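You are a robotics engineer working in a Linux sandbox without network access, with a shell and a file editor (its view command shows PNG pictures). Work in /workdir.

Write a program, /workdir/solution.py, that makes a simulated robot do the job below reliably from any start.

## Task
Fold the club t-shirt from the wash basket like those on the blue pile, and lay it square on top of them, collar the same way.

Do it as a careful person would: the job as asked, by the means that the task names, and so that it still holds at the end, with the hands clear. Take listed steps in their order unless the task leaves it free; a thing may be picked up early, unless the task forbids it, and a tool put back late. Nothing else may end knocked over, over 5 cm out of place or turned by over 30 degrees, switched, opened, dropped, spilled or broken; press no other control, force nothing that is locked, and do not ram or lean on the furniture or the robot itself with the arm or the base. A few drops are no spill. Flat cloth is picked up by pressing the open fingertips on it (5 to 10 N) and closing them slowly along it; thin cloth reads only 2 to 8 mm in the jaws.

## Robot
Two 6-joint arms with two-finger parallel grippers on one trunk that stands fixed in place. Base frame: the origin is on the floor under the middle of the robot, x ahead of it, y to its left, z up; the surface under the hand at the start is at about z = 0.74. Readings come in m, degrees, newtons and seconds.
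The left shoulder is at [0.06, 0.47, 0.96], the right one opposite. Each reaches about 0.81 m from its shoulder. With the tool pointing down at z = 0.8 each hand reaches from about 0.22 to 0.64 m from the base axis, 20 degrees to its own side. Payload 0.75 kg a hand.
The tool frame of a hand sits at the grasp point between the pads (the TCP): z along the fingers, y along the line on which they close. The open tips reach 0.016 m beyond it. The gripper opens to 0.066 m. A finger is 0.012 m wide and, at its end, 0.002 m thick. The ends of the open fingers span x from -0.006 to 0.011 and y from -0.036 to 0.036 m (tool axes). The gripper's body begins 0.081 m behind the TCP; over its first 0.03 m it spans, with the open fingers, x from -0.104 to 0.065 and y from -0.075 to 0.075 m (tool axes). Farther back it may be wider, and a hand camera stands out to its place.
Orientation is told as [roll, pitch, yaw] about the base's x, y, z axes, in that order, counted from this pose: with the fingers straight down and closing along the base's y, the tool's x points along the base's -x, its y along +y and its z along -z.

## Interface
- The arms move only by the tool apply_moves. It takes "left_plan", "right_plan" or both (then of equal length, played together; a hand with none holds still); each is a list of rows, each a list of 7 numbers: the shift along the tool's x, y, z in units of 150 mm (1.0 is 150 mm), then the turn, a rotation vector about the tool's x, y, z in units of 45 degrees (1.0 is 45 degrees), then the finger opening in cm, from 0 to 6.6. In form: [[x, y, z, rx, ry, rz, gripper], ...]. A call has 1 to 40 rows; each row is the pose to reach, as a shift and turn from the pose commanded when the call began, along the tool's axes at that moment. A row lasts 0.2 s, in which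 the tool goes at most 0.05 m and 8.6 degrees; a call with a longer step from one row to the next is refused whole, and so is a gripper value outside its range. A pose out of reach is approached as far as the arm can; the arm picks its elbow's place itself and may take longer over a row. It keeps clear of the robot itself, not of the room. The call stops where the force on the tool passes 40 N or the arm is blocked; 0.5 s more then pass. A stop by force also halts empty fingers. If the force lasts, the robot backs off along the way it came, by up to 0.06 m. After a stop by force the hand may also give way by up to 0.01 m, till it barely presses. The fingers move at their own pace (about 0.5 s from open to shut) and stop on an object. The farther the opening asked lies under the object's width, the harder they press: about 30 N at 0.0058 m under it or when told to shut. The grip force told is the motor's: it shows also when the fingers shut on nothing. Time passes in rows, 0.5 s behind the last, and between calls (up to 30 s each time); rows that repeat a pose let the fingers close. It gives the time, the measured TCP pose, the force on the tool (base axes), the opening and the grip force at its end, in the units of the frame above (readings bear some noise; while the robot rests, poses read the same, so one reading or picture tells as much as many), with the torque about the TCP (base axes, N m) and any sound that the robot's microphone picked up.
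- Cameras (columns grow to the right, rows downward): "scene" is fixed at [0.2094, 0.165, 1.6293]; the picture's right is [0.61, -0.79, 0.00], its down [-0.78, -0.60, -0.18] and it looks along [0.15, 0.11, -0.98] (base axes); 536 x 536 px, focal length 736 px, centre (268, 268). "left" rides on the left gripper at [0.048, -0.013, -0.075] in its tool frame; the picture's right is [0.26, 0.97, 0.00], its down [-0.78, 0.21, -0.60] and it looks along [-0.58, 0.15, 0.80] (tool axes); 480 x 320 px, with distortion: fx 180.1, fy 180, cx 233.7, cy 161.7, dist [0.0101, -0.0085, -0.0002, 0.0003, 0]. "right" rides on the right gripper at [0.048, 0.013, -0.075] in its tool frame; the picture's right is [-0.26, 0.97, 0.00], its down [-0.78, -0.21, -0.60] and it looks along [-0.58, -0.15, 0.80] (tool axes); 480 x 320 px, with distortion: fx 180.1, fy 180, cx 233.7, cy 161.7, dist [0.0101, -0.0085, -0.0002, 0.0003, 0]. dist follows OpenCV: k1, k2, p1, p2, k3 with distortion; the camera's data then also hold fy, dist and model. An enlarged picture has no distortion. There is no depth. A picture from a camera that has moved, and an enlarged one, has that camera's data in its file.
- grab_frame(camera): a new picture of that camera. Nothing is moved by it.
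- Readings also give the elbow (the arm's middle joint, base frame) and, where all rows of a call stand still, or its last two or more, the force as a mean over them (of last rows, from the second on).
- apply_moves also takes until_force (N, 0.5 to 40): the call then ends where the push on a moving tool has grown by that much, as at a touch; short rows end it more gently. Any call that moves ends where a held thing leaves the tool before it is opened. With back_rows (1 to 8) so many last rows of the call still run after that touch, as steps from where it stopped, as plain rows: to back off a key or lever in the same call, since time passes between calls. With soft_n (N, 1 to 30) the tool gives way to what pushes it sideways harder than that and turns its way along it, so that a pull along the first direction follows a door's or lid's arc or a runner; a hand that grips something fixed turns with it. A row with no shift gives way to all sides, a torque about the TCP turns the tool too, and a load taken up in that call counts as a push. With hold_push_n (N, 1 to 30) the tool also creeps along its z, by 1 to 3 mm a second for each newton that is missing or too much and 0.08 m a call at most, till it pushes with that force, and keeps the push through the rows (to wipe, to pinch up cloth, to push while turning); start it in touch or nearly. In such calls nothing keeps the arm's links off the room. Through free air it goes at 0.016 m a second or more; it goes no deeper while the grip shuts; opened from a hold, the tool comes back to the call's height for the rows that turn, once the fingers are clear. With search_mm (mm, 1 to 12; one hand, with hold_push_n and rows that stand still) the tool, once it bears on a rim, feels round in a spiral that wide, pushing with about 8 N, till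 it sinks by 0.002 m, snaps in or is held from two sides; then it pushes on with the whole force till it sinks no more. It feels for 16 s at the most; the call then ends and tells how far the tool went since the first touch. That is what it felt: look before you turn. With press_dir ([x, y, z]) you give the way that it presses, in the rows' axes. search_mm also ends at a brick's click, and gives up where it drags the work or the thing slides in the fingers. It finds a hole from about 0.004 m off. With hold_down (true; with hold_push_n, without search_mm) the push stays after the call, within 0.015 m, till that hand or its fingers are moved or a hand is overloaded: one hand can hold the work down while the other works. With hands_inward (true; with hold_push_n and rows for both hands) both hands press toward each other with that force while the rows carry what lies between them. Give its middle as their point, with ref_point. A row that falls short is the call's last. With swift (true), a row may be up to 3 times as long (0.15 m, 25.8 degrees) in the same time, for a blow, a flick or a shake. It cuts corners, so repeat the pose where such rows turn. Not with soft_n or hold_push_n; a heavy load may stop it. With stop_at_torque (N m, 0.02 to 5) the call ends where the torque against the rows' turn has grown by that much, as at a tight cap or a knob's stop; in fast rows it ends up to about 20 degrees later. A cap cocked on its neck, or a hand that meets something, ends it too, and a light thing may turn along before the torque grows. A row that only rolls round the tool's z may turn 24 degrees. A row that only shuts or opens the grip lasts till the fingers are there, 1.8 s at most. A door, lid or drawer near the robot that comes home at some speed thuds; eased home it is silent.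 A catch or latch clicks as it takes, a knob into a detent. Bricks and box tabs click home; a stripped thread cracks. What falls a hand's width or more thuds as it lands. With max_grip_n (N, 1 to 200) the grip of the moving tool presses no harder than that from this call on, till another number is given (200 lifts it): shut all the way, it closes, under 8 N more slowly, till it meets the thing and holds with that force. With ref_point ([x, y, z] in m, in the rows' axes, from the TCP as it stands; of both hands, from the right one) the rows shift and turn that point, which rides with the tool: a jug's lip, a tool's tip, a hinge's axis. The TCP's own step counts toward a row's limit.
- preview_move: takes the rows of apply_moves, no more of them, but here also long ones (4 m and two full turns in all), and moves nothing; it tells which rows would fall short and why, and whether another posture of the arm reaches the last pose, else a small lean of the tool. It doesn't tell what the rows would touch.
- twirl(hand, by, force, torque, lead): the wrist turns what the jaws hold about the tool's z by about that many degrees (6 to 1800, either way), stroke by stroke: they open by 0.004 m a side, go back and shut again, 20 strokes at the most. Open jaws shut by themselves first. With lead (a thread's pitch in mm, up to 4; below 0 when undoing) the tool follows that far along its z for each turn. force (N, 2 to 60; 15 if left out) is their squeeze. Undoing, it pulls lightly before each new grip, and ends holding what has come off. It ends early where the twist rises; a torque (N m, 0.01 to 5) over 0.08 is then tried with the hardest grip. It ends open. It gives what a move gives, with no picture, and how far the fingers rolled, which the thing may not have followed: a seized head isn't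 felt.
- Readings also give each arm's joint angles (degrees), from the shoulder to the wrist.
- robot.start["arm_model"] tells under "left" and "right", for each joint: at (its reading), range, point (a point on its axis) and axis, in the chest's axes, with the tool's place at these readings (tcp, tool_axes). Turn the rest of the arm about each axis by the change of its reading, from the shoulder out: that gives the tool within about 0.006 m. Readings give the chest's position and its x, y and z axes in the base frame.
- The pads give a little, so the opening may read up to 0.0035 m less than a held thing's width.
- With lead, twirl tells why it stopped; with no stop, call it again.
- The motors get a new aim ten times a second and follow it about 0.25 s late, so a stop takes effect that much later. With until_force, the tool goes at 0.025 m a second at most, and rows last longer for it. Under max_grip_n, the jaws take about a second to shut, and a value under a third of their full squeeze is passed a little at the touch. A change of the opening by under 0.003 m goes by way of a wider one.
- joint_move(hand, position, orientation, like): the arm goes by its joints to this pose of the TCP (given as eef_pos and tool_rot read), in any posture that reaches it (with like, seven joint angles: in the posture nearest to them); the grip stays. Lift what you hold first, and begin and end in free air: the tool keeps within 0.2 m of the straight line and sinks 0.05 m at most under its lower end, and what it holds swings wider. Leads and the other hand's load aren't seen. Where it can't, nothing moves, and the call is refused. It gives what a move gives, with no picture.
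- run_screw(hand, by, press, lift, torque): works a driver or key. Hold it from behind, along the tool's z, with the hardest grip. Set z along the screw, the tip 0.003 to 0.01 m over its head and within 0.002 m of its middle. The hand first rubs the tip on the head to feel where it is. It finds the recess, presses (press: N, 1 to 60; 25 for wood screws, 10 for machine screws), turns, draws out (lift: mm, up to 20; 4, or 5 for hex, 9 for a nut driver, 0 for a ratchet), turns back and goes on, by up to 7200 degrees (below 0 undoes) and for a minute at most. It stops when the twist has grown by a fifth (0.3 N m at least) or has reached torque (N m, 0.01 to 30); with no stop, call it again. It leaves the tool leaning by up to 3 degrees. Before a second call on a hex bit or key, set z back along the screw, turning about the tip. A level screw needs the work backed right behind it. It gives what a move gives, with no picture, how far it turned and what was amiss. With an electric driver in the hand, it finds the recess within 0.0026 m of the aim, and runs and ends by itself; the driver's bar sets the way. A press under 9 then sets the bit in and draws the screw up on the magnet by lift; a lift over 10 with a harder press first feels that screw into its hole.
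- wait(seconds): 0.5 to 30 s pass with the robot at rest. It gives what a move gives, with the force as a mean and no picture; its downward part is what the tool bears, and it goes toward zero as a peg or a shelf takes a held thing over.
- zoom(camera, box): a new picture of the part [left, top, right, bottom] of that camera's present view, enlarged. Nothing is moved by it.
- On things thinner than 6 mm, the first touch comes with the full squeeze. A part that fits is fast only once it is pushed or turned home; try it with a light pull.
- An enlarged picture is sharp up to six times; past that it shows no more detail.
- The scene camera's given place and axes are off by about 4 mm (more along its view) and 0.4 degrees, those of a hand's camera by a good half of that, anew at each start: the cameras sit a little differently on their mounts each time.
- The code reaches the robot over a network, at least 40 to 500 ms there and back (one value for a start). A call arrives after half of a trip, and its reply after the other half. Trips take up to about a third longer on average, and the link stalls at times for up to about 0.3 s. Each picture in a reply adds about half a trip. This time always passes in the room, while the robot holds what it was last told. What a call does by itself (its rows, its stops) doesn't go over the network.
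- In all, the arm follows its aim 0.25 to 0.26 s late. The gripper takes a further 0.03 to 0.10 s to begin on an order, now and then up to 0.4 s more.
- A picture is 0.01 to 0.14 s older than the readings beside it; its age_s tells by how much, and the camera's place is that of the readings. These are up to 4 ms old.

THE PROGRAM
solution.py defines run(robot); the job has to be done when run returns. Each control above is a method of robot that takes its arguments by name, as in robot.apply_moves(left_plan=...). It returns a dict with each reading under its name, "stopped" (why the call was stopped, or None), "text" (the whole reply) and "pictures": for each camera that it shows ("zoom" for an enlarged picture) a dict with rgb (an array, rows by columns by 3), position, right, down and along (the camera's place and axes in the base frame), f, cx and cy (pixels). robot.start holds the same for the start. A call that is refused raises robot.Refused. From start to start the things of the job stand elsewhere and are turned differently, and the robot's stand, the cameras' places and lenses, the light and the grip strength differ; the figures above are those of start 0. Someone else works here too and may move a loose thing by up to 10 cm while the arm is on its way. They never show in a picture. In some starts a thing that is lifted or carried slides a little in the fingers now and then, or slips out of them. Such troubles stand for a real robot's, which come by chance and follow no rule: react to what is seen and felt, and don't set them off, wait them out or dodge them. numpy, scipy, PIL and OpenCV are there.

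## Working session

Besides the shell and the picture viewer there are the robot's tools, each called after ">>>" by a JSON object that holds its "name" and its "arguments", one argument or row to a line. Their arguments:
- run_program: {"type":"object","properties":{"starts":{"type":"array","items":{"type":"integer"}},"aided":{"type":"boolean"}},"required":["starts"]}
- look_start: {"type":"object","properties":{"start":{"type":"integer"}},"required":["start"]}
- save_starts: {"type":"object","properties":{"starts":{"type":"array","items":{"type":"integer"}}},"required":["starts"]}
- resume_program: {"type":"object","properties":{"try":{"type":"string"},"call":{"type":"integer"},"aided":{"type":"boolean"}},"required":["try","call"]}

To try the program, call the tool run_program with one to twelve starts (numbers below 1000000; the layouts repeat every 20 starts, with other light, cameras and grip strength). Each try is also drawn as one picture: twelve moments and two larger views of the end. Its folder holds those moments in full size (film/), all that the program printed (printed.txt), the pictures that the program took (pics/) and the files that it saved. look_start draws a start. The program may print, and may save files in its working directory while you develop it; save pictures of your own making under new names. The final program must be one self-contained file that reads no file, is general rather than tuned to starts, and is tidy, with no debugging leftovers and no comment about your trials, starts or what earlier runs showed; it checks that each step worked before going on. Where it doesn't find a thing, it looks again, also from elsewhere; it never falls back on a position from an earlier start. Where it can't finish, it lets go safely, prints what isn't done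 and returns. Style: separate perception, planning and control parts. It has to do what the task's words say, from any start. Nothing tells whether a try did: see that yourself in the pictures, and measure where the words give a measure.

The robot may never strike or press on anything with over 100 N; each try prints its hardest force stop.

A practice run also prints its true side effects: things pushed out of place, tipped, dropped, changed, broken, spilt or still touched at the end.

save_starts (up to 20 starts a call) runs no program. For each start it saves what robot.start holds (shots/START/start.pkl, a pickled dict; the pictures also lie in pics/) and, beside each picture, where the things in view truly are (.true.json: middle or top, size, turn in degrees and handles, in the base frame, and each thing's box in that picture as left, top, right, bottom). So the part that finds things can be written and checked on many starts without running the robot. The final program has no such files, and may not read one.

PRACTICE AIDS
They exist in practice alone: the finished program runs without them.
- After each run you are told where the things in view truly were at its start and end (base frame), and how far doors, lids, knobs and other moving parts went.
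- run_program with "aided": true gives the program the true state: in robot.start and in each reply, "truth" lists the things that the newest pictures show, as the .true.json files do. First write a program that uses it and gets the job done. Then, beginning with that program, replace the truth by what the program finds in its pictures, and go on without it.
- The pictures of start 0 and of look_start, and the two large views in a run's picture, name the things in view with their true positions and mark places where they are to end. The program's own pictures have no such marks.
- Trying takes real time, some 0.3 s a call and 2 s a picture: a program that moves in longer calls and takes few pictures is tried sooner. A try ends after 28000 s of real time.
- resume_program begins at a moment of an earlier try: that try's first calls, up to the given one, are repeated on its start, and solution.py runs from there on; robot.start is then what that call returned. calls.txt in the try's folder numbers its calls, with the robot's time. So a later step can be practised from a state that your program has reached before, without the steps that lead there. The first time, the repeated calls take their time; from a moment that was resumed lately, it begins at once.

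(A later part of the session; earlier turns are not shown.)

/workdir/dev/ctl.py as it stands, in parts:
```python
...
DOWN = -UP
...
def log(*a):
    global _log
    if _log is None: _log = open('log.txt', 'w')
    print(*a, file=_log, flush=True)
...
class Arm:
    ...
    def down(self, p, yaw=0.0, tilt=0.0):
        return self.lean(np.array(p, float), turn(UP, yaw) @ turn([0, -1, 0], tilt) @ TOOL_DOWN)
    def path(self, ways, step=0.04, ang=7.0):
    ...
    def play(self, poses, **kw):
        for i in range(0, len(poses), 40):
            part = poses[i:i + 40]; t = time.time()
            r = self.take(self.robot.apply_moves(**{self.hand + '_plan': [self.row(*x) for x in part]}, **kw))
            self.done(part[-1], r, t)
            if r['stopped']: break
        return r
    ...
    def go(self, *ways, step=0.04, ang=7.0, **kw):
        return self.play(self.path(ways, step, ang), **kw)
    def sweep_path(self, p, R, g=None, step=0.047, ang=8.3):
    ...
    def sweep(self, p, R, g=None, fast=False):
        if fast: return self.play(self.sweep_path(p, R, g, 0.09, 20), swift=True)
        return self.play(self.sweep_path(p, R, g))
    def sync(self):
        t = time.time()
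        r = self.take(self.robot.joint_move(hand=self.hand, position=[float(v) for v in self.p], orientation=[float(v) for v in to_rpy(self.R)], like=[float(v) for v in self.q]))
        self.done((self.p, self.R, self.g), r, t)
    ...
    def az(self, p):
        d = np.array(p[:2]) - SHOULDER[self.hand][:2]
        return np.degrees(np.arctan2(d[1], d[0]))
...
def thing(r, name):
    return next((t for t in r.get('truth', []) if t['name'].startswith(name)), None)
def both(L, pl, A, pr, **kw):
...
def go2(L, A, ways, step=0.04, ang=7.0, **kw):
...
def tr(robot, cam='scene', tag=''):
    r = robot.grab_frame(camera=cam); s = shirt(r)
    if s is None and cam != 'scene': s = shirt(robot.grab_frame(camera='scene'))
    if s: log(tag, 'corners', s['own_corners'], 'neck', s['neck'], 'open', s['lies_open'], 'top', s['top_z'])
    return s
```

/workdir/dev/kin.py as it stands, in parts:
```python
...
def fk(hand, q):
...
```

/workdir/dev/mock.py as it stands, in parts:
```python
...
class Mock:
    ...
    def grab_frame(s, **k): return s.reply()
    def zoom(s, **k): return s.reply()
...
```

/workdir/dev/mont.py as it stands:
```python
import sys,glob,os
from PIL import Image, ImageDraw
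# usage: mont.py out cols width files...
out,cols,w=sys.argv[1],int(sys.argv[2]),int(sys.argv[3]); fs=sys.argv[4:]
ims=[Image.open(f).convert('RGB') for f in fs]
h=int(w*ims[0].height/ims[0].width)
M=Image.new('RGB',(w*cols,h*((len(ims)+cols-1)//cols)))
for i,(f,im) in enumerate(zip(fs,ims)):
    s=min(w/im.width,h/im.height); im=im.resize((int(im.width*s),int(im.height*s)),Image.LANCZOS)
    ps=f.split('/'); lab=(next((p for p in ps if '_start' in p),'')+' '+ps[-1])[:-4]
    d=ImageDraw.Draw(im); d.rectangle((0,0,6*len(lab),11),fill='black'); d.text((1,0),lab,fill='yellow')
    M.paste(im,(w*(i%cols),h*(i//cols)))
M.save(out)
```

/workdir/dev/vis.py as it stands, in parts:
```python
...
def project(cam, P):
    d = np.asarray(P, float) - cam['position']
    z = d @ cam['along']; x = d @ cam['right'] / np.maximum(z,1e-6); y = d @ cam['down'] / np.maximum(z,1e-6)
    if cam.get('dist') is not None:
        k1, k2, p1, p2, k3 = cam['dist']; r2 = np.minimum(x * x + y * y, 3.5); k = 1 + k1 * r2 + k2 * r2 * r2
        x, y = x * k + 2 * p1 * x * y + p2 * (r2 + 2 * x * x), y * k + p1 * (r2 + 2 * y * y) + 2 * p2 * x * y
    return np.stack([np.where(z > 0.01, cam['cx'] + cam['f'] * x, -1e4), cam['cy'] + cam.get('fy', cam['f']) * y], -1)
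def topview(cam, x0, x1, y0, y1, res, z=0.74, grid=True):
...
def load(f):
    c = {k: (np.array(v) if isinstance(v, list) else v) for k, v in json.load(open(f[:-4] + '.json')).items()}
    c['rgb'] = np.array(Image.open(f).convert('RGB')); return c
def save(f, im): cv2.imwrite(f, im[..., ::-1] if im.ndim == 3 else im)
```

View /workdir/pics/m.png

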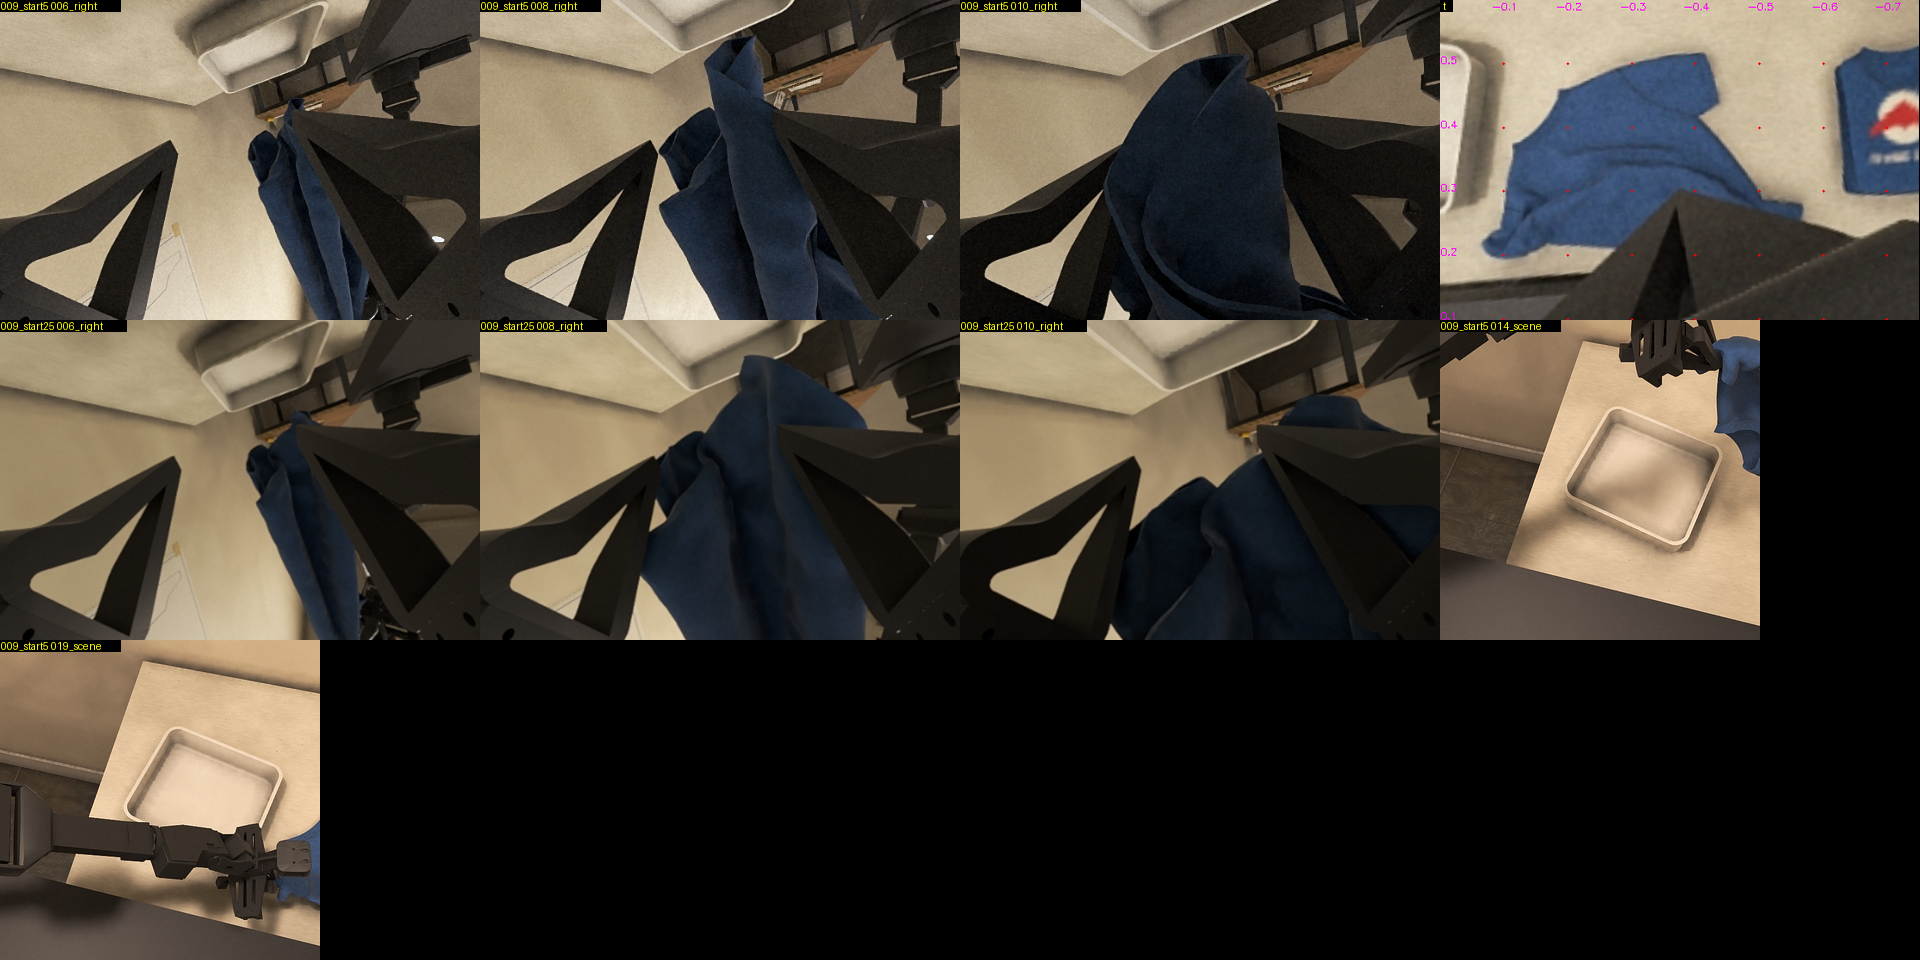

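```bash
cd /workdir; cat runs/009_start5/calls.txt | tail -8; cat >> dev/ctl.py <<'EOF'
def look(robot, A, y=-0.38, tag=''):
    A.sweep(*fk('right',[A.az([0.45,y]),-22,0,62,0,122,168]),0,True); s = tr(robot,'right',tag); robot.zoom(camera='right',box=[105,0,375,180]); return s
def pinch(A, xy, yaw, z=0.750, g=5.0, tilt=0, pic=False):
    p = np.array([xy[0], xy[1], z]); yaw = near_yaw(A, p, yaw); R = A.down(p, yaw, tilt)
    A.sweep(p - 0.07 * R[:, 2], R, g, True)
    A.go((p - 0.02 * R[:, 2],), (p,), step=0.025)
    if pic: A.robot.grab_frame(camera=A.hand)
    A.go((None, None, 0)); return yaw
def near_yaw(A, p, yaw, centre=-90):
    return (yaw - A.az(p) - centre + 90) % 180 - 90 + centre + A.az(p)
EOF
sed -i 's/def near_yaw(A, p, yaw, centre=-90)/def near_yaw(A, p, yaw, centre=-60)/' dev/ctl.py
cat > solution.py <<'EOF'
import sys; sys.path.insert(0,'/workdir/dev')
from ctl import *
def run(robot):
    print(os.getcwd(), time.strftime('%X'))
    A=Arm(robot,'right'); L=Arm(robot,'left')
    if L.gap<0.02:
        L.p=np.array([0.27,-0.13,0.83]); L.R=L.down(L.p,-80,40)
        A.go((None,None,6.6),(A.p+[0,0,0.1],)); A.sync()
        y=pinch(A,[0.475,-0.405],0)
        Rl=L.down([0.3,-0.15,1.2],-80,50)
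        go2(L,A,[(([0.3,-0.15,1.0],),([0.42,-0.48,1.0],)),(([0.26,-0.17,1.2],Rl),([0.26,-0.55,1.2],))]); tr(robot)
        go2(L,A,[(([0.22,-0.17,1.12],),([0.22,-0.55,1.12],)),(([0.22,-0.17,1.08],),([0.22,-0.55,1.08],)),(([0.42,-0.15,0.9],),([0.42,-0.53,0.9],)),(([0.53,-0.11,0.86],),([0.55,-0.49,0.8],A.down([0.55,-0.49,0.8],y)))],step=0.03); tr(robot)
        go2(L,A,[((None,None,6.6),(None,None,6.6)),(([0.45,-0.05,1.05],),([0.5,-0.5,1.05],)),(([0.3,0.3,1.05],L.down([0.3,0.3,1.05],-50,20)),(None,))])
        look(robot,A)
    else:
        A.sync()
        pinch(A,[0.46,-0.33],0)
        A.go(([0.48,-0.33,0.79],),([0.66,-0.42,0.79],),([0.68,-0.43,0.77],),(None,None,5),([0.64,-0.43,0.9],))
        look(robot,A)
    print(time.strftime('%X'))
EOF
```

```text
12 22.2 s grab_frame
13 22.6 s grab_frame
14 27.8 s apply_moves
15 28.1 s grab_frame
16 33.1 s apply_moves
17 36.6 s apply_moves
18 36.9 s grab_frame
19 37.3 s zoom
```

>>> {"name": "resume_program", "arguments": {
  "try": "009_start5",
  "call": 15,
  "aided": true
}}

```text
start 5: the program ran to its end; ended at 55 s after 13 calls; force stops 0; side effects: none; picture: runs/010_start5/film.png
truly, at the start (base frame, m): blue club t-shirt middle [0.411, 0.015, 0.776], its own corners (two of the hem, then the upper outer ends) [[0.379, -0.013, 0.746], [0.4, 0.042, 0.745], [0.397, 0.105, 0.745], [0.439, -0.039, 0.745]], the middle of its top edge [0.436, 0.074, 0.769], 20% lying open; wash basket middle [0.402, 0.018, 0.77], turned -101.0 degrees
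truly, at the end (base frame, m): blue club t-shirt middle [0.462, -0.288, 0.749], its own corners (two of the hem, then the upper outer ends) [[0.268, -0.463, 0.742], [0.27, -0.167, 0.742], [0.536, -0.074, 0.765], [0.564, -0.496, 0.741]], the middle of its top edge [0.549, -0.246, 0.742], 73% lying open; wash basket middle [0.428, 0.024, 0.77], turned -103.0 degrees
/workdir/runs/010_start5 21:51:51
21:53:49
```

>>> {"name": "resume_program", "arguments": {
  "try": "009_start5",
  "call": 17,
  "aided": true
}}

```text
start 5: the program ran to its end; ended at 55 s after 8 calls; force stops 0; side effects: none; picture: runs/011_start5/film.png
truly, at the start (base frame, m): blue club t-shirt middle [0.411, 0.015, 0.776], its own corners (two of the hem, then the upper outer ends) [[0.379, -0.013, 0.746], [0.4, 0.042, 0.745], [0.397, 0.105, 0.745], [0.439, -0.039, 0.745]], the middle of its top edge [0.436, 0.074, 0.769], 20% lying open; wash basket middle [0.402, 0.018, 0.77], turned -101.0 degrees
truly, at the end (base frame, m): blue club t-shirt middle [0.508, -0.378, 0.745], its own corners (two of the hem, then the upper outer ends) [[0.373, -0.609, 0.747], [0.498, -0.459, 0.742], [0.47, -0.119, 0.749], [0.67, -0.523, 0.741]], the middle of its top edge [0.663, -0.281, 0.742], 76% lying open; wash basket middle [0.428, 0.024, 0.77], turned -103.0 degrees
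/workdir/runs/011_start5 21:54:23
21:55:02
```

```bash
cd /workdir; cut -c1-150 runs/010_start5/log.txt runs/011_start5/log.txt;  python3 dev/mont.py pics/m.png 2 720 runs/01[01]_start*/pics/*zoom.png
```

```text
30.3 r [ 0.273 -0.529  0.902] e[-6  4 -7] F[ 0 -1 -1] gap 66.0 t11 
31.3 r [ 0.273 -0.529  0.902] e[-5  2 -4] F[-1  1  0] gap 66.0 t5 
33.1 r [ 0.475 -0.405  0.82 ] e[-10  -3  -7] F[-2 -1  0] gap 49.9 t8 
34.7 r [ 0.475 -0.405  0.75 ] e[ 1 -2  9] F[-6 -1 22] gap 49.6 t9 
37.1 r [ 0.475 -0.405  0.75 ] e[4 3 8] F[-4  0 20] gap 3.4 t16 
40.7 l [ 0.26 -0.17  1.2 ] e[  1  -2 -14] F[-1  4 -1] gap 5.6 t22 
40.7 r [ 0.26 -0.55  1.2 ] e[ 3  3 -8] F[ 0  0 -2] gap 3.4 t22 
 corners [[0.241, -0.52, 0.889], [0.246, -0.221, 0.894], [0.257, -0.17, 1.167], [0.283, -0.554, 1.172]] neck [0.28, -0.35, 1.123] open 0.17 top 1.206
46.0 l [ 0.53 -0.11  0.86] e[-10  -1 -16] F[-3  3  0] gap 5.6 t27 
46.0 r [ 0.55 -0.49  0.8 ] e[-7  1 -9] F[-3  1  0] gap 3.4 t27 
 corners [[0.26, -0.465, 0.742], [0.271, -0.168, 0.743], [0.515, -0.108, 0.825], [0.567, -0.493, 0.772]] neck [0.54, -0.281, 0.755] open 0.66 top 0.86
51.5 l [0.3  0.3  1.05] e[ 2 -4 -2] F[1 0 1] gap 66.0 t10 
51.5 r [ 0.5  -0.5   1.05] e[  0   2 -18] F[ 1  1 -2] gap 66.0 t10 
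53.9 r [ 0.252 -0.426  1.3  ] e[ 4  1 -8] F[ 0  0 -2] gap 0.0 t2 
 corners [[0.268, -0.463, 0.742], [0.27, -0.167, 0.742], [0.536, -0.074, 0.765], [0.564, -0.496, 0.741]] neck [0.549, -0.246, 0.742] open 0.73 top 0.7
37.6 r [ 0.315 -0.412  1.307] e[ 0  0 -1] F[0 0 1] gap 0.0 t0 
40.3 r [ 0.46 -0.33  0.82] e[-2 -2  0] F[1 0 1] gap 49.6 t1 
41.9 r [ 0.46 -0.33  0.75] e[1 0 9] F[-5 -2 21] gap 49.0 t2 
47.6 r [ 0.46 -0.33  0.75] e[3 5 8] F[-3  1 19] gap 3.7 t19 
51.4 r [ 0.64 -0.43  0.9 ] e[ -4  -2 -22] F[4 0 0] gap 50.2 t12 
53.9 r [ 0.252 -0.426  1.3  ] e[ 3  1 -2] F[2 0 2] gap 0.0 t1 
 corners [[0.373, -0.609, 0.747], [0.498, -0.459, 0.742], [0.47, -0.119, 0.749], [0.67, -0.523, 0.741]] neck [0.663, -0.281, 0.742] open 0.76 top 0.75
```

View /workdir/pics/m.png

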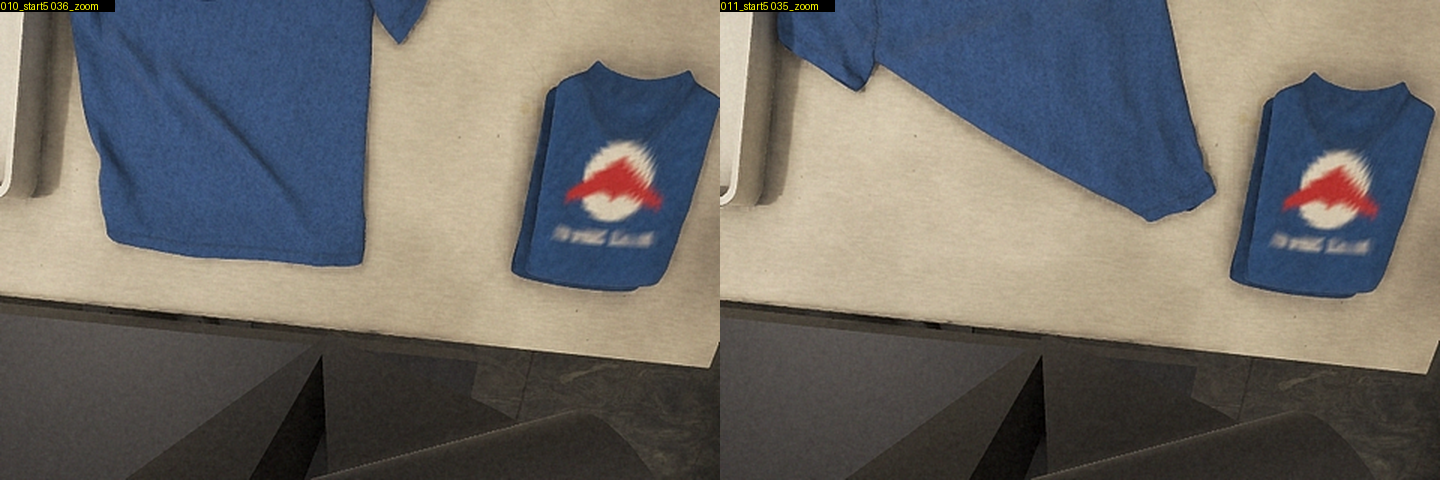

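```bash
cd /workdir; cat > dev/top.py <<'EOF'
import sys,glob; sys.path.insert(0,'/workdir/dev')
from vis import *
# top.py cols res x0 x1 y0 y1 files
cols=int(sys.argv[1]); res,x0,x1,y0,y1=map(float,sys.argv[2:7]); ims=[]
for f in sys.argv[7:]:
    im=topview(load(f),x0,x1,y0,y1,res); im=(255*(im/255.)**0.75).astype(np.uint8)
    cv2.putText(im,f.split('/')[-3]+' '+f.split('/')[-1][:3],(25,im.shape[0]-4),0,0.4,(255,255,0)); ims.append(im)
while len(ims)%cols: ims.append(ims[0]*0)
save('/workdir/pics/m.png',np.vstack([np.hstack(ims[i:i+cols]) for i in range(0,len(ims),cols)]))
EOF
python3 dev/top.py 2 0.0012 0.15 0.8 -0.7 0.05 runs/010_start5/pics/035_right.png runs/011_start5/pics/034_right.png
```

```text
(no output)
```

View /workdir/pics/m.png

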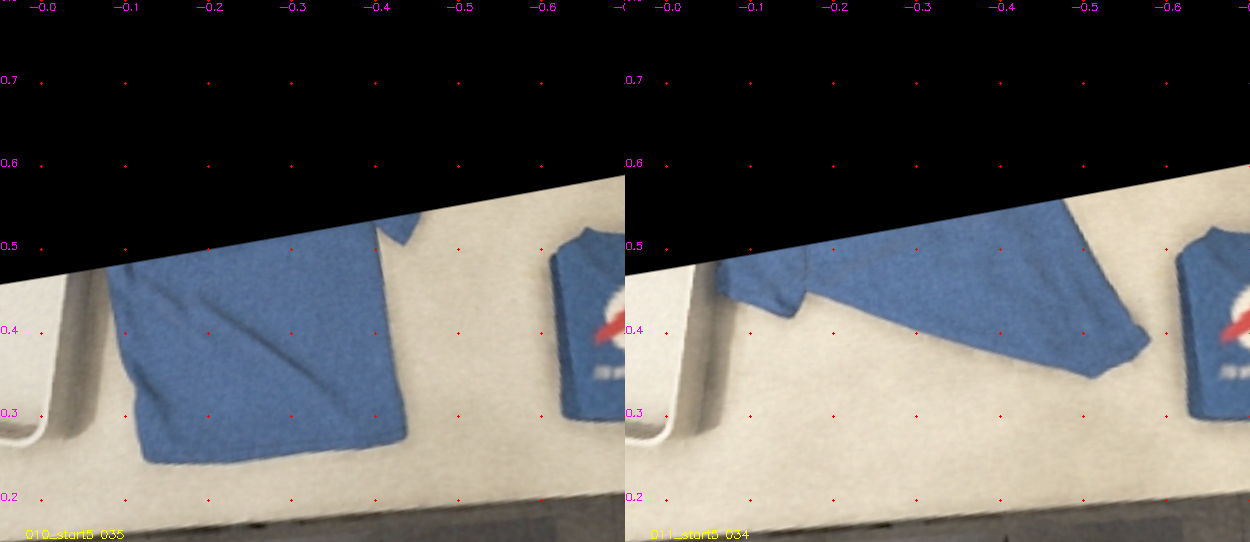

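```bash
cd /workdir/dev; python3 -c "
from vis import *
import glob
ims=[load(f)['rgb'].max(2) for f in glob.glob('../runs/007_start*/pics/*right.png') if 0<int(f.split('/')[-1][:3])]
cl=[i for i in ims if i[200:300,200:280].mean()<60 and i[150:170,220:240].mean()<60]; print(len(ims),len(cl))
op=[load(f'../shots/{i}/pics/000_right.png')['rgb'].max(2) for i in range(20)]
ol=[load(f'../shots/{i}/pics/000_left.png')['rgb'].max(2) for i in range(20)]
o=[]
for a in (np.percentile(cl,90,axis=0),np.percentile(op,90,axis=0),np.percentile(ol,90,axis=0)):
    a=cv2.cvtColor((255*(a/255)**0.5).astype(np.uint8),cv2.COLOR_GRAY2RGB)
    for x in range(0,480,40):
        for y in range(0,320,40): cv2.circle(a,(x,y),1,(255,0,0),-1)
    o.append(a)
save('../pics/m.png',np.hstack(o))
"
```

```text
48 34
```

View /workdir/pics/m.png

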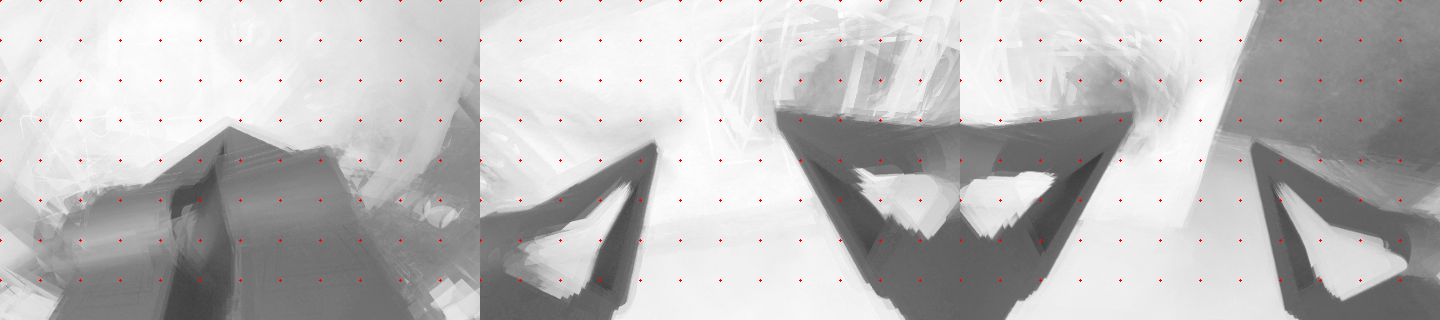

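```bash
cd /workdir/dev; cat > /tmp/o.py <<'EOF'
import sys; sys.path.insert(0,'/workdir/dev')
from ctl import *
from vis import *
from scipy.optimize import differential_evolution
class Rb: start=pickle.load(open('/workdir/shots/0/start.pkl','rb'))
A=Arm(Rb,'right')
m=np.ones((320,480),np.uint8); cv2.fillPoly(m,[np.array([(228,122),(290,148),(335,144),(440,320),(50,320),(60,200),(150,180)])],0)
m=np.pad(m,200); sd=cv2.distanceTransform(m,2,5)-cv2.distanceTransform(1-m,2,5)
for yc,x1,roll in ((-0.3,0.7,(-170,170)),(-0.45,0.7,(-170,170)),(-0.3,0.7,(-50,50)),(-0.45,0.7,(-50,50)),(-0.3,0.7,(-120,-60)),(-0.45,0.7,(60,120))):
    t=np.linspace(0,1,12); xs=0.22+(x1-0.22)*t; ys=yc-0.26+0.52*t
    P=np.array([(x,ys[0],.74) for x in xs]+[(x,ys[-1],.74) for x in xs]+[(xs[0],y,.74) for y in ys]+[(xs[-1],y,.74) for y in ys])
    def cost(v,show=False):
        q=[v[0],v[1],0,v[2],v[3],v[4],v[5]]; p,R=fk('right',q); C=R@A.cam_R; e=p+R@A.cam_p
        uv=project(dict(position=e,right=C[:,0],down=C[:,1],along=C[:,2],f=180,cx=233.7,cy=161.7),P)
        uv=np.clip(uv+200,0,[879,719]).astype(int); d=sd[uv[:,1],uv[:,0]]
        if show: print(yc,np.round(q),e.round(2),d.min())
        return -min(d.min(),10)+20*np.linalg.norm(e[:2]-[0.46,yc])
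    r=differential_evolution(cost,[(-30,70),(-40,30),(28,110),(-60,60),(30,122),roll],seed=0,maxiter=150,popsize=12,polish=False,tol=1e-4); cost(r.x,True)
EOF
python3 /tmp/o.py
```

```text
-0.3 [ 27. -31.   0.  34. -12. 122. 109.] [ 0.08 -0.44  1.5 ] 9.993799
-0.45 [-13. -31.   0.  36.  18. 121.  89.] [ 0.09 -0.39  1.48] 7.9907
-0.3 [ 67. -36.   0.  57.  -4. 122.  47.] [ 0.04 -0.42  1.4 ] 10.0
-0.45 [ 34. -39.   0.  61.  12. 122.  47.] [ 0.04 -0.41  1.4 ] 5.3938
-0.3 [ 41. -38.   0.  38. -33. 122. -98.] [ 0.07 -0.59  1.46] -2.0
-0.45 [  8. -35.   0.  37.  -0. 121.  93.] [ 0.06 -0.42  1.48] 8.5907
```

```bash
cd /workdir; tail -4 runs/010_start5/calls.txt; cat >> dev/ctl.py <<'EOF'
def look(robot, A, y=-0.33, tag='', q5=113):
    A.sweep(*fk('right',[A.az([0.45,y]),-18,0,54,0,q5+4,168]),0,True); s = tr(robot,'right',tag); robot.zoom(camera='right',box=[105,0,375,180]); return s
EOF
cat > solution.py <<'EOF'
import sys; sys.path.insert(0,'/workdir/dev')
from ctl import *
def run(robot):
    print(time.strftime('%X'))
    A=Arm(robot,'right'); L=Arm(robot,'left')
    A.sync(); look(robot,A)
    print(time.strftime('%X'))
EOF
```

```text
25 51.5 s apply_moves
26 53.9 s apply_moves
27 54.2 s grab_frame
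28 54.7 s zoom
```

>>> {"name": "resume_program", "arguments": {
  "try": "010_start5",
  "call": 26,
  "aided": true
}}

```text
start 5: the program ran to its end; ended at 57 s after 4 calls; force stops 0; side effects: none; picture: runs/012_start5/film.png
truly, at the start (base frame, m): blue club t-shirt middle [0.411, 0.015, 0.776], its own corners (two of the hem, then the upper outer ends) [[0.379, -0.013, 0.746], [0.4, 0.042, 0.745], [0.397, 0.105, 0.745], [0.439, -0.039, 0.745]], the middle of its top edge [0.436, 0.074, 0.769], 20% lying open; wash basket middle [0.402, 0.018, 0.77], turned -101.0 degrees
truly, at the end (base frame, m): blue club t-shirt middle [0.462, -0.288, 0.749], its own corners (two of the hem, then the upper outer ends) [[0.268, -0.463, 0.742], [0.27, -0.167, 0.742], [0.536, -0.074, 0.765], [0.564, -0.496, 0.741]], the middle of its top edge [0.549, -0.246, 0.742], 73% lying open; wash basket middle [0.428, 0.024, 0.77], turned -103.0 degrees
22:02:46
22:02:49
```

```bash
cd /workdir; python3 dev/top.py 2 0.0009 0.15 0.8 -0.7 0.05 runs/012_start5/pics/*zoom.png
```

```text
(no output)
```

View /workdir/pics/m.png

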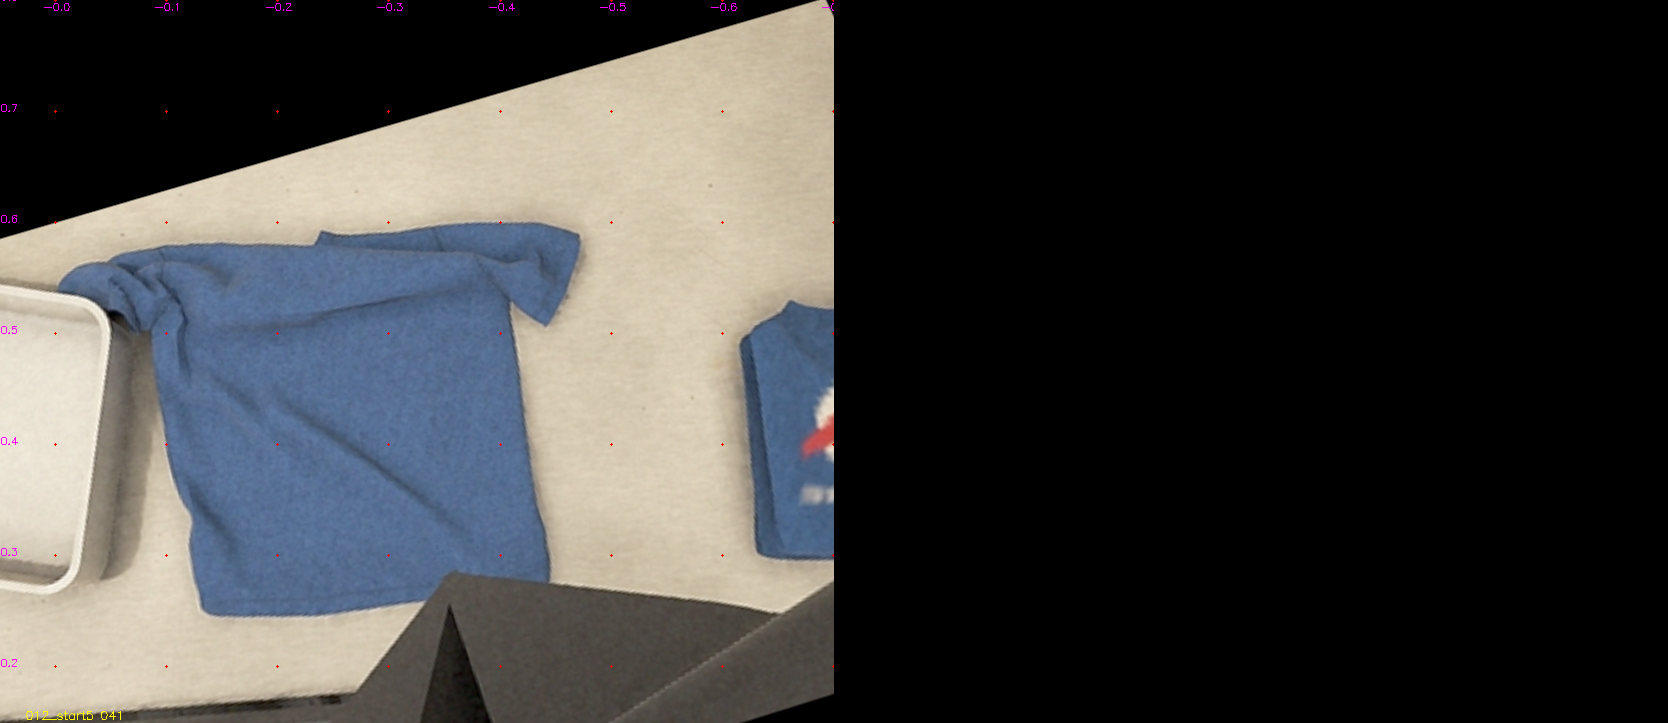

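```bash
cd /workdir
cat > solution.py <<'EOF'
import sys; sys.path.insert(0,'/workdir/dev')
from ctl import *
def run(robot):
    A=Arm(robot,'right'); L=Arm(robot,'left')
    A.sync(); L.sync()
    pl=np.array([0.278,-0.178,0.752]); pr=np.array([0.276,-0.452,0.754])
    Rl=L.down(pl,-85,27); Rr=A.down(pr,90)
    both(L,L.sweep_path(pl-0.09*Rl[:,2],Rl,5),A,A.sweep_path(pr-0.08*Rr[:,2],Rr,5))
    go2(L,A,[((pl,),(pr,))],step=0.025); robot.grab_frame(camera='left'); robot.grab_frame(camera='right')
    go2(L,A,[((None,None,0),(None,None,0))])
    yl,yr=-0.175,-0.445
    def w(x,z,t=0): return (([x,yl,z],),([x,yr,z],A.down([x,yr,z],90)))
    go2(L,A,[w(0.3,1.0),w(0.27,1.22)]); tr(robot)
    go2(L,A,[w(0.42,1.2),w(0.42,1.1),w(0.40,0.97),w(0.33,0.86)],step=0.14,ang=20,swift=True); tr(robot)
    go2(L,A,[w(0.23,0.78)]); tr(robot)
    go2(L,A,[((None,None,5),(None,None,5)),(([0.25,-0.1,0.95],),([0.27,-0.45,0.95],)),(([0.3,0.3,1.05],L.down([0.3,0.3,1.05],-50,20)),(None,))])
    look(robot,A)
EOF
python3 -W ignore dev/mock.py 5
```

```text
5 ok 19
```

>>> {"name": "resume_program", "arguments": {
  "try": "010_start5",
  "call": 26,
  "aided": true
}}

```text
start 5: the program ran to its end; ended at 86 s after 17 calls; force stops 1, the hardest at 40 N; side effects: none; picture: runs/013_start5/film.png
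truly, at the start (base frame, m): blue club t-shirt middle [0.411, 0.015, 0.776], its own corners (two of the hem, then the upper outer ends) [[0.379, -0.013, 0.746], [0.4, 0.042, 0.745], [0.397, 0.105, 0.745], [0.439, -0.039, 0.745]], the middle of its top edge [0.436, 0.074, 0.769], 20% lying open; wash basket middle [0.402, 0.018, 0.77], turned -101.0 degrees
truly, at the end (base frame, m): blue club t-shirt middle [0.425, -0.21, 0.76], its own corners (two of the hem, then the upper outer ends) [[0.453, -0.141, 0.761], [0.266, -0.195, 0.743], [0.471, -0.12, 0.767], [0.334, -0.306, 0.741]], the middle of its top edge [0.398, -0.15, 0.756], 27% lying open; wash basket middle [0.428, 0.024, 0.77], turned -103.0 degrees
```

```bash
cd /workdir; cut -c1-160 runs/013_start5/log.txt; python3 dev/top.py 1 0.0011 0.15 0.8 -0.7 0.05 runs/013_start5/pics/*zoom.png
```

```text
55.0 r [ 0.256 -0.424  1.293] e[ 0  1 -1] F[0 0 0] gap 0.0 t1 
56.0 l [0.301 0.297 1.048] e[-1  1 -1] F[0 1 1] gap 66.0 t1 
63.6 l [ 0.269 -0.133  0.829] e[ -2   7 -13] F[-1  2  0] gap 49.9 t4 
63.6 r [ 0.276 -0.452  0.834] e[0 1 1] F[0 0 0] gap 49.9 t4 
65.4 l [ 0.278 -0.178  0.752] e[ 0 17 11] F[ 2 -5  3] gap 49.9 t5 stopped in row 4 (left hand): the force on the tool passed its limit at 40 N (the readings are
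65.4 r [ 0.276 -0.452  0.754] e[-2  1 16] F[ 0  0 -2] gap 49.9 t5 stopped in row 4 (left hand): the force on the tool passed its limit at 40 N (the readings are
68.0 l [ 0.278 -0.161  0.763] e[-6  0 -1] F[ 0 -2  1] gap 2.8 t9  stops so far: 1, the hardest at 40 N
68.0 r [ 0.274 -0.451  0.77 ] e[ 0 -1  0] F[ 0  0 -2] gap 0.0 t9  stops so far: 1, the hardest at 40 N
71.2 l [ 0.27  -0.175  1.22 ] e[ -1  -3 -19] F[ 1 -1 -1] gap 2.8 t15  stops so far: 1, the hardest at 40 N
71.2 r [ 0.27  -0.445  1.22 ] e[-5 -2 -2] F[-1  0 -2] gap 0.0 t15  stops so far: 1, the hardest at 40 N
 corners [[0.244, -0.169, 0.921], [0.271, -0.198, 1.194], [0.226, -0.128, 0.885], [0.322, -0.325, 0.742]] neck [0.279, -0.163, 0.785] open 0.17 top 1.207
73.6 l [ 0.33  -0.175  0.86 ] e[-5  0 10] F[ 0 -1  0] gap 2.8 t11  stops so far: 1, the hardest at 40 N
73.6 r [ 0.33  -0.445  0.86 ] e[1 2 5] F[ 1  1 -2] gap 0.0 t11  stops so far: 1, the hardest at 40 N
 corners [[0.455, -0.142, 0.762], [0.328, -0.192, 0.855], [0.472, -0.121, 0.767], [0.334, -0.306, 0.741]] neck [0.398, -0.15, 0.758] open 0.24 top 0.867
75.8 l [ 0.23  -0.175  0.78 ] e[25  0 28] F[2 0 5] gap 2.8 t8  left hand out of reach, approached as far as the arm can: row 4 (row 4: the arm would meet the ro
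75.8 r [ 0.23  -0.445  0.78 ] e[16  0 13] F[1 0 1] gap 0.0 t8  left hand out of reach, approached as far as the arm can: row 4 (row 4: the arm would meet the ro
 corners [[0.452, -0.141, 0.762], [0.256, -0.192, 0.792], [0.47, -0.12, 0.767], [0.334, -0.306, 0.741]] neck [0.398, -0.15, 0.758] open 0.27 top 0.814
82.0 l [0.3  0.3  1.05] e[-5 -5 -6] F[1 0 0] gap 50.5 t12  stops so far: 1, the hardest at 40 N
82.0 r [ 0.27 -0.45  0.95] e[-4  1 -6] F[ 0  0 -1] gap 49.6 t12  stops so far: 1, the hardest at 40 N
85.4 r [ 0.277 -0.392  1.329] e[ 4  1 -4] F[ 0 -1 -3] gap 0.0 t2  stops so far: 1, the hardest at 40 N
 corners [[0.453, -0.141, 0.761], [0.266, -0.195, 0.743], [0.471, -0.12, 0.767], [0.334, -0.306, 0.741]] neck [0.398, -0.15, 0.756] open 0.27 top 0.81
```

View /workdir/pics/m.png

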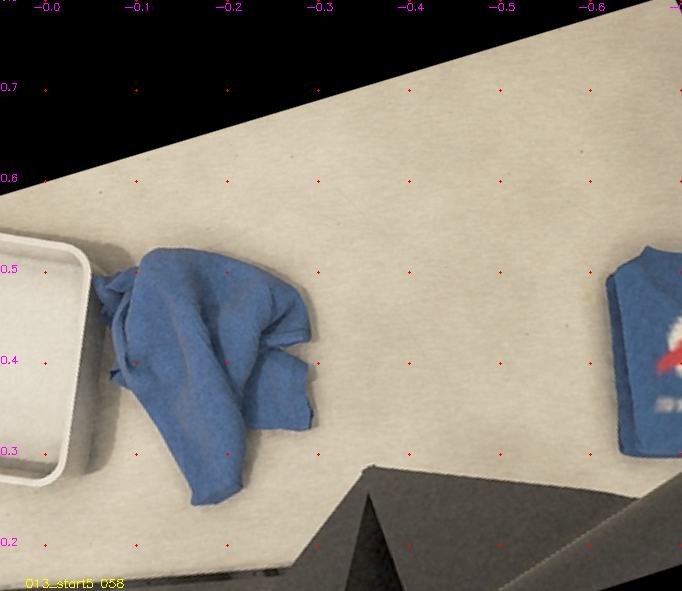

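```bash
cd /workdir; cat > solution.py <<'EOF'
import sys; sys.path.insert(0,'/workdir/dev')
from ctl import *
def run(robot):
    A=Arm(robot,'right'); L=Arm(robot,'left')
    A.sync(); L.sync()
    b=thing(robot.start,'wash')['centre']; y=b[1]-0.26
    for p,yaw in (([0.3,y-0.2],0),([0.45,y-0.2],90),([0.62,y-0.15],0),([0.68,y-0.15],0),([0.35,y],60)):
        p=np.array(p+[0.85]); R=A.down(p-[0,0,.1],yaw)
        A.go((A.p+[0,0,0.05],)); A.sweep(p,R,5); A.sync(); sag=A.pos-A.p
        A.go((p-sag-[0,0,0.08],),step=0.03)
        z0=A.p[2]
        A.play([(A.p,A.R,5)]*5,hold_push_n=6,press_dir=list(A.R.T@DOWN))
        A.play([(A.p,A.R,5)]*2+[(A.p,A.R,0)],hold_push_n=6,press_dir=list(A.R.T@DOWN))
        A.go((A.p+[0,0,0.08],)); log('')
    if b[1]>0.1:
        pl=np.array([0.35,y,0.85]); pr=np.array([0.4,y-0.3,0.85])
        both(L,L.sweep_path(pl+[0,0,0.1],L.down(pl-[0,0,.1],-60),5),A,A.sweep_path(pr,A.down(pr,0),5))
        go2(L,A,[((pl-[0,0,0.065],),(pr-[0,0,0.075],))])
        both(L,[(L.p,L.R,5)]*5+[(L.p,L.R,0)],A,[(A.p,A.R,5)]*5+[(A.p,A.R,0)],hold_push_n=6)
        go2(L,A,[((pl,),(pr,))])
EOF
python3 -W ignore dev/mock.py 1 17 18 5
```

```text
1 FAIL OutOfReach('left', array([ 0.35 , -0.108,  0.95 ]), None) [17]
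17 FAIL OutOfReach('left', array([ 0.35, -0.11,  0.95]), None) [17]
18 ok 45
5 ok 45
```

>>> {"name": "run_program", "arguments": {
  "starts": [1,18,5],
  "aided": true
}}

```text
start 1: the program crashed; ended at 53 s after 37 calls; force stops 0; side effects: none; picture: runs/014_start1/film.png
truly, at the start (base frame, m): blue club t-shirt middle [0.445, 0.147, 0.776], its own corners (two of the hem, then the upper outer ends) [[0.407, 0.128, 0.746], [0.441, 0.176, 0.745], [0.453, 0.238, 0.745], [0.46, 0.088, 0.745]], the middle of its top edge [0.483, 0.198, 0.769], 20% lying open; wash basket middle [0.437, 0.152, 0.77], turned -115.0 degrees
truly, at the end (base frame, m): blue club t-shirt middle [0.445, 0.147, 0.776], its own corners (two of the hem, then the upper outer ends) [[0.407, 0.128, 0.746], [0.441, 0.176, 0.745], [0.453, 0.238, 0.745], [0.46, 0.088, 0.745]], the middle of its top edge [0.483, 0.198, 0.769], 20% lying open; wash basket middle [0.437, 0.152, 0.77], turned -115.0 degrees
Traceback (most recent call last):
  File "solution.py", line 17, in run
    both(L,L.sweep_path(pl+[0,0,0.1],L.down(pl-[0,0,.1],-60),5),A,A.sweep_path(pr,A.down(pr,0),5))
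           ~~~~~~~~~~~~^^^^^^^^^^^^^^^^^^^^^^^^^^^^^^^^^^^^^^^^
  File "/workdir/dev/ctl.py", line 89, in sweep_path
    if margin(q1) < 0: raise OutOfReach(self.hand, p, q1)
                       ^^^^^^^^^^^^^^^^^^^^^^^^^^^^^^^^^^
ctl.OutOfReach: ('left', array([ 0.35 , -0.108,  0.95 ]), None)

start 18: the program ran to its end; ended at 54 s after 37 calls; force stops 0; side effects: none; picture: runs/014_start18/film.png
truly, at the start (base frame, m): blue club t-shirt middle [0.409, -0.151, 0.776], its own corners (two of the hem, then the upper outer ends) [[0.384, -0.185, 0.746], [0.393, -0.127, 0.745], [0.377, -0.065, 0.745], [0.448, -0.198, 0.745]], the middle of its top edge [0.421, -0.088, 0.769], 20% lying open; wash basket middle [0.4, -0.15, 0.77], turned -89.0 degrees
truly, at the end (base frame, m): blue club t-shirt middle [0.409, -0.151, 0.776], its own corners (two of the hem, then the upper outer ends) [[0.384, -0.185, 0.746], [0.393, -0.127, 0.745], [0.377, -0.065, 0.745], [0.448, -0.198, 0.745]], the middle of its top edge [0.421, -0.088, 0.769], 20% lying open; wash basket middle [0.4, -0.15, 0.77], turned -89.0 degrees

start 5: the program ran to its end; ended at 58 s after 37 calls; force stops 0; side effects: none; picture: runs/014_start5/film.png
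truly, at the start (base frame, m): blue club t-shirt middle [0.411, 0.015, 0.776], its own corners (two of the hem, then the upper outer ends) [[0.379, -0.013, 0.746], [0.4, 0.042, 0.745], [0.397, 0.105, 0.745], [0.439, -0.039, 0.745]], the middle of its top edge [0.436, 0.074, 0.769], 20% lying open; wash basket middle [0.402, 0.018, 0.77], turned -101.0 degrees
truly, at the end (base frame, m): blue club t-shirt middle [0.411, 0.015, 0.776], its own corners (two of the hem, then the upper outer ends) [[0.379, -0.013, 0.746], [0.4, 0.042, 0.745], [0.397, 0.105, 0.745], [0.439, -0.039, 0.745]], the middle of its top edge [0.436, 0.074, 0.769], 20% lying open; wash basket middle [0.402, 0.018, 0.77], turned -101.0 degrees
```

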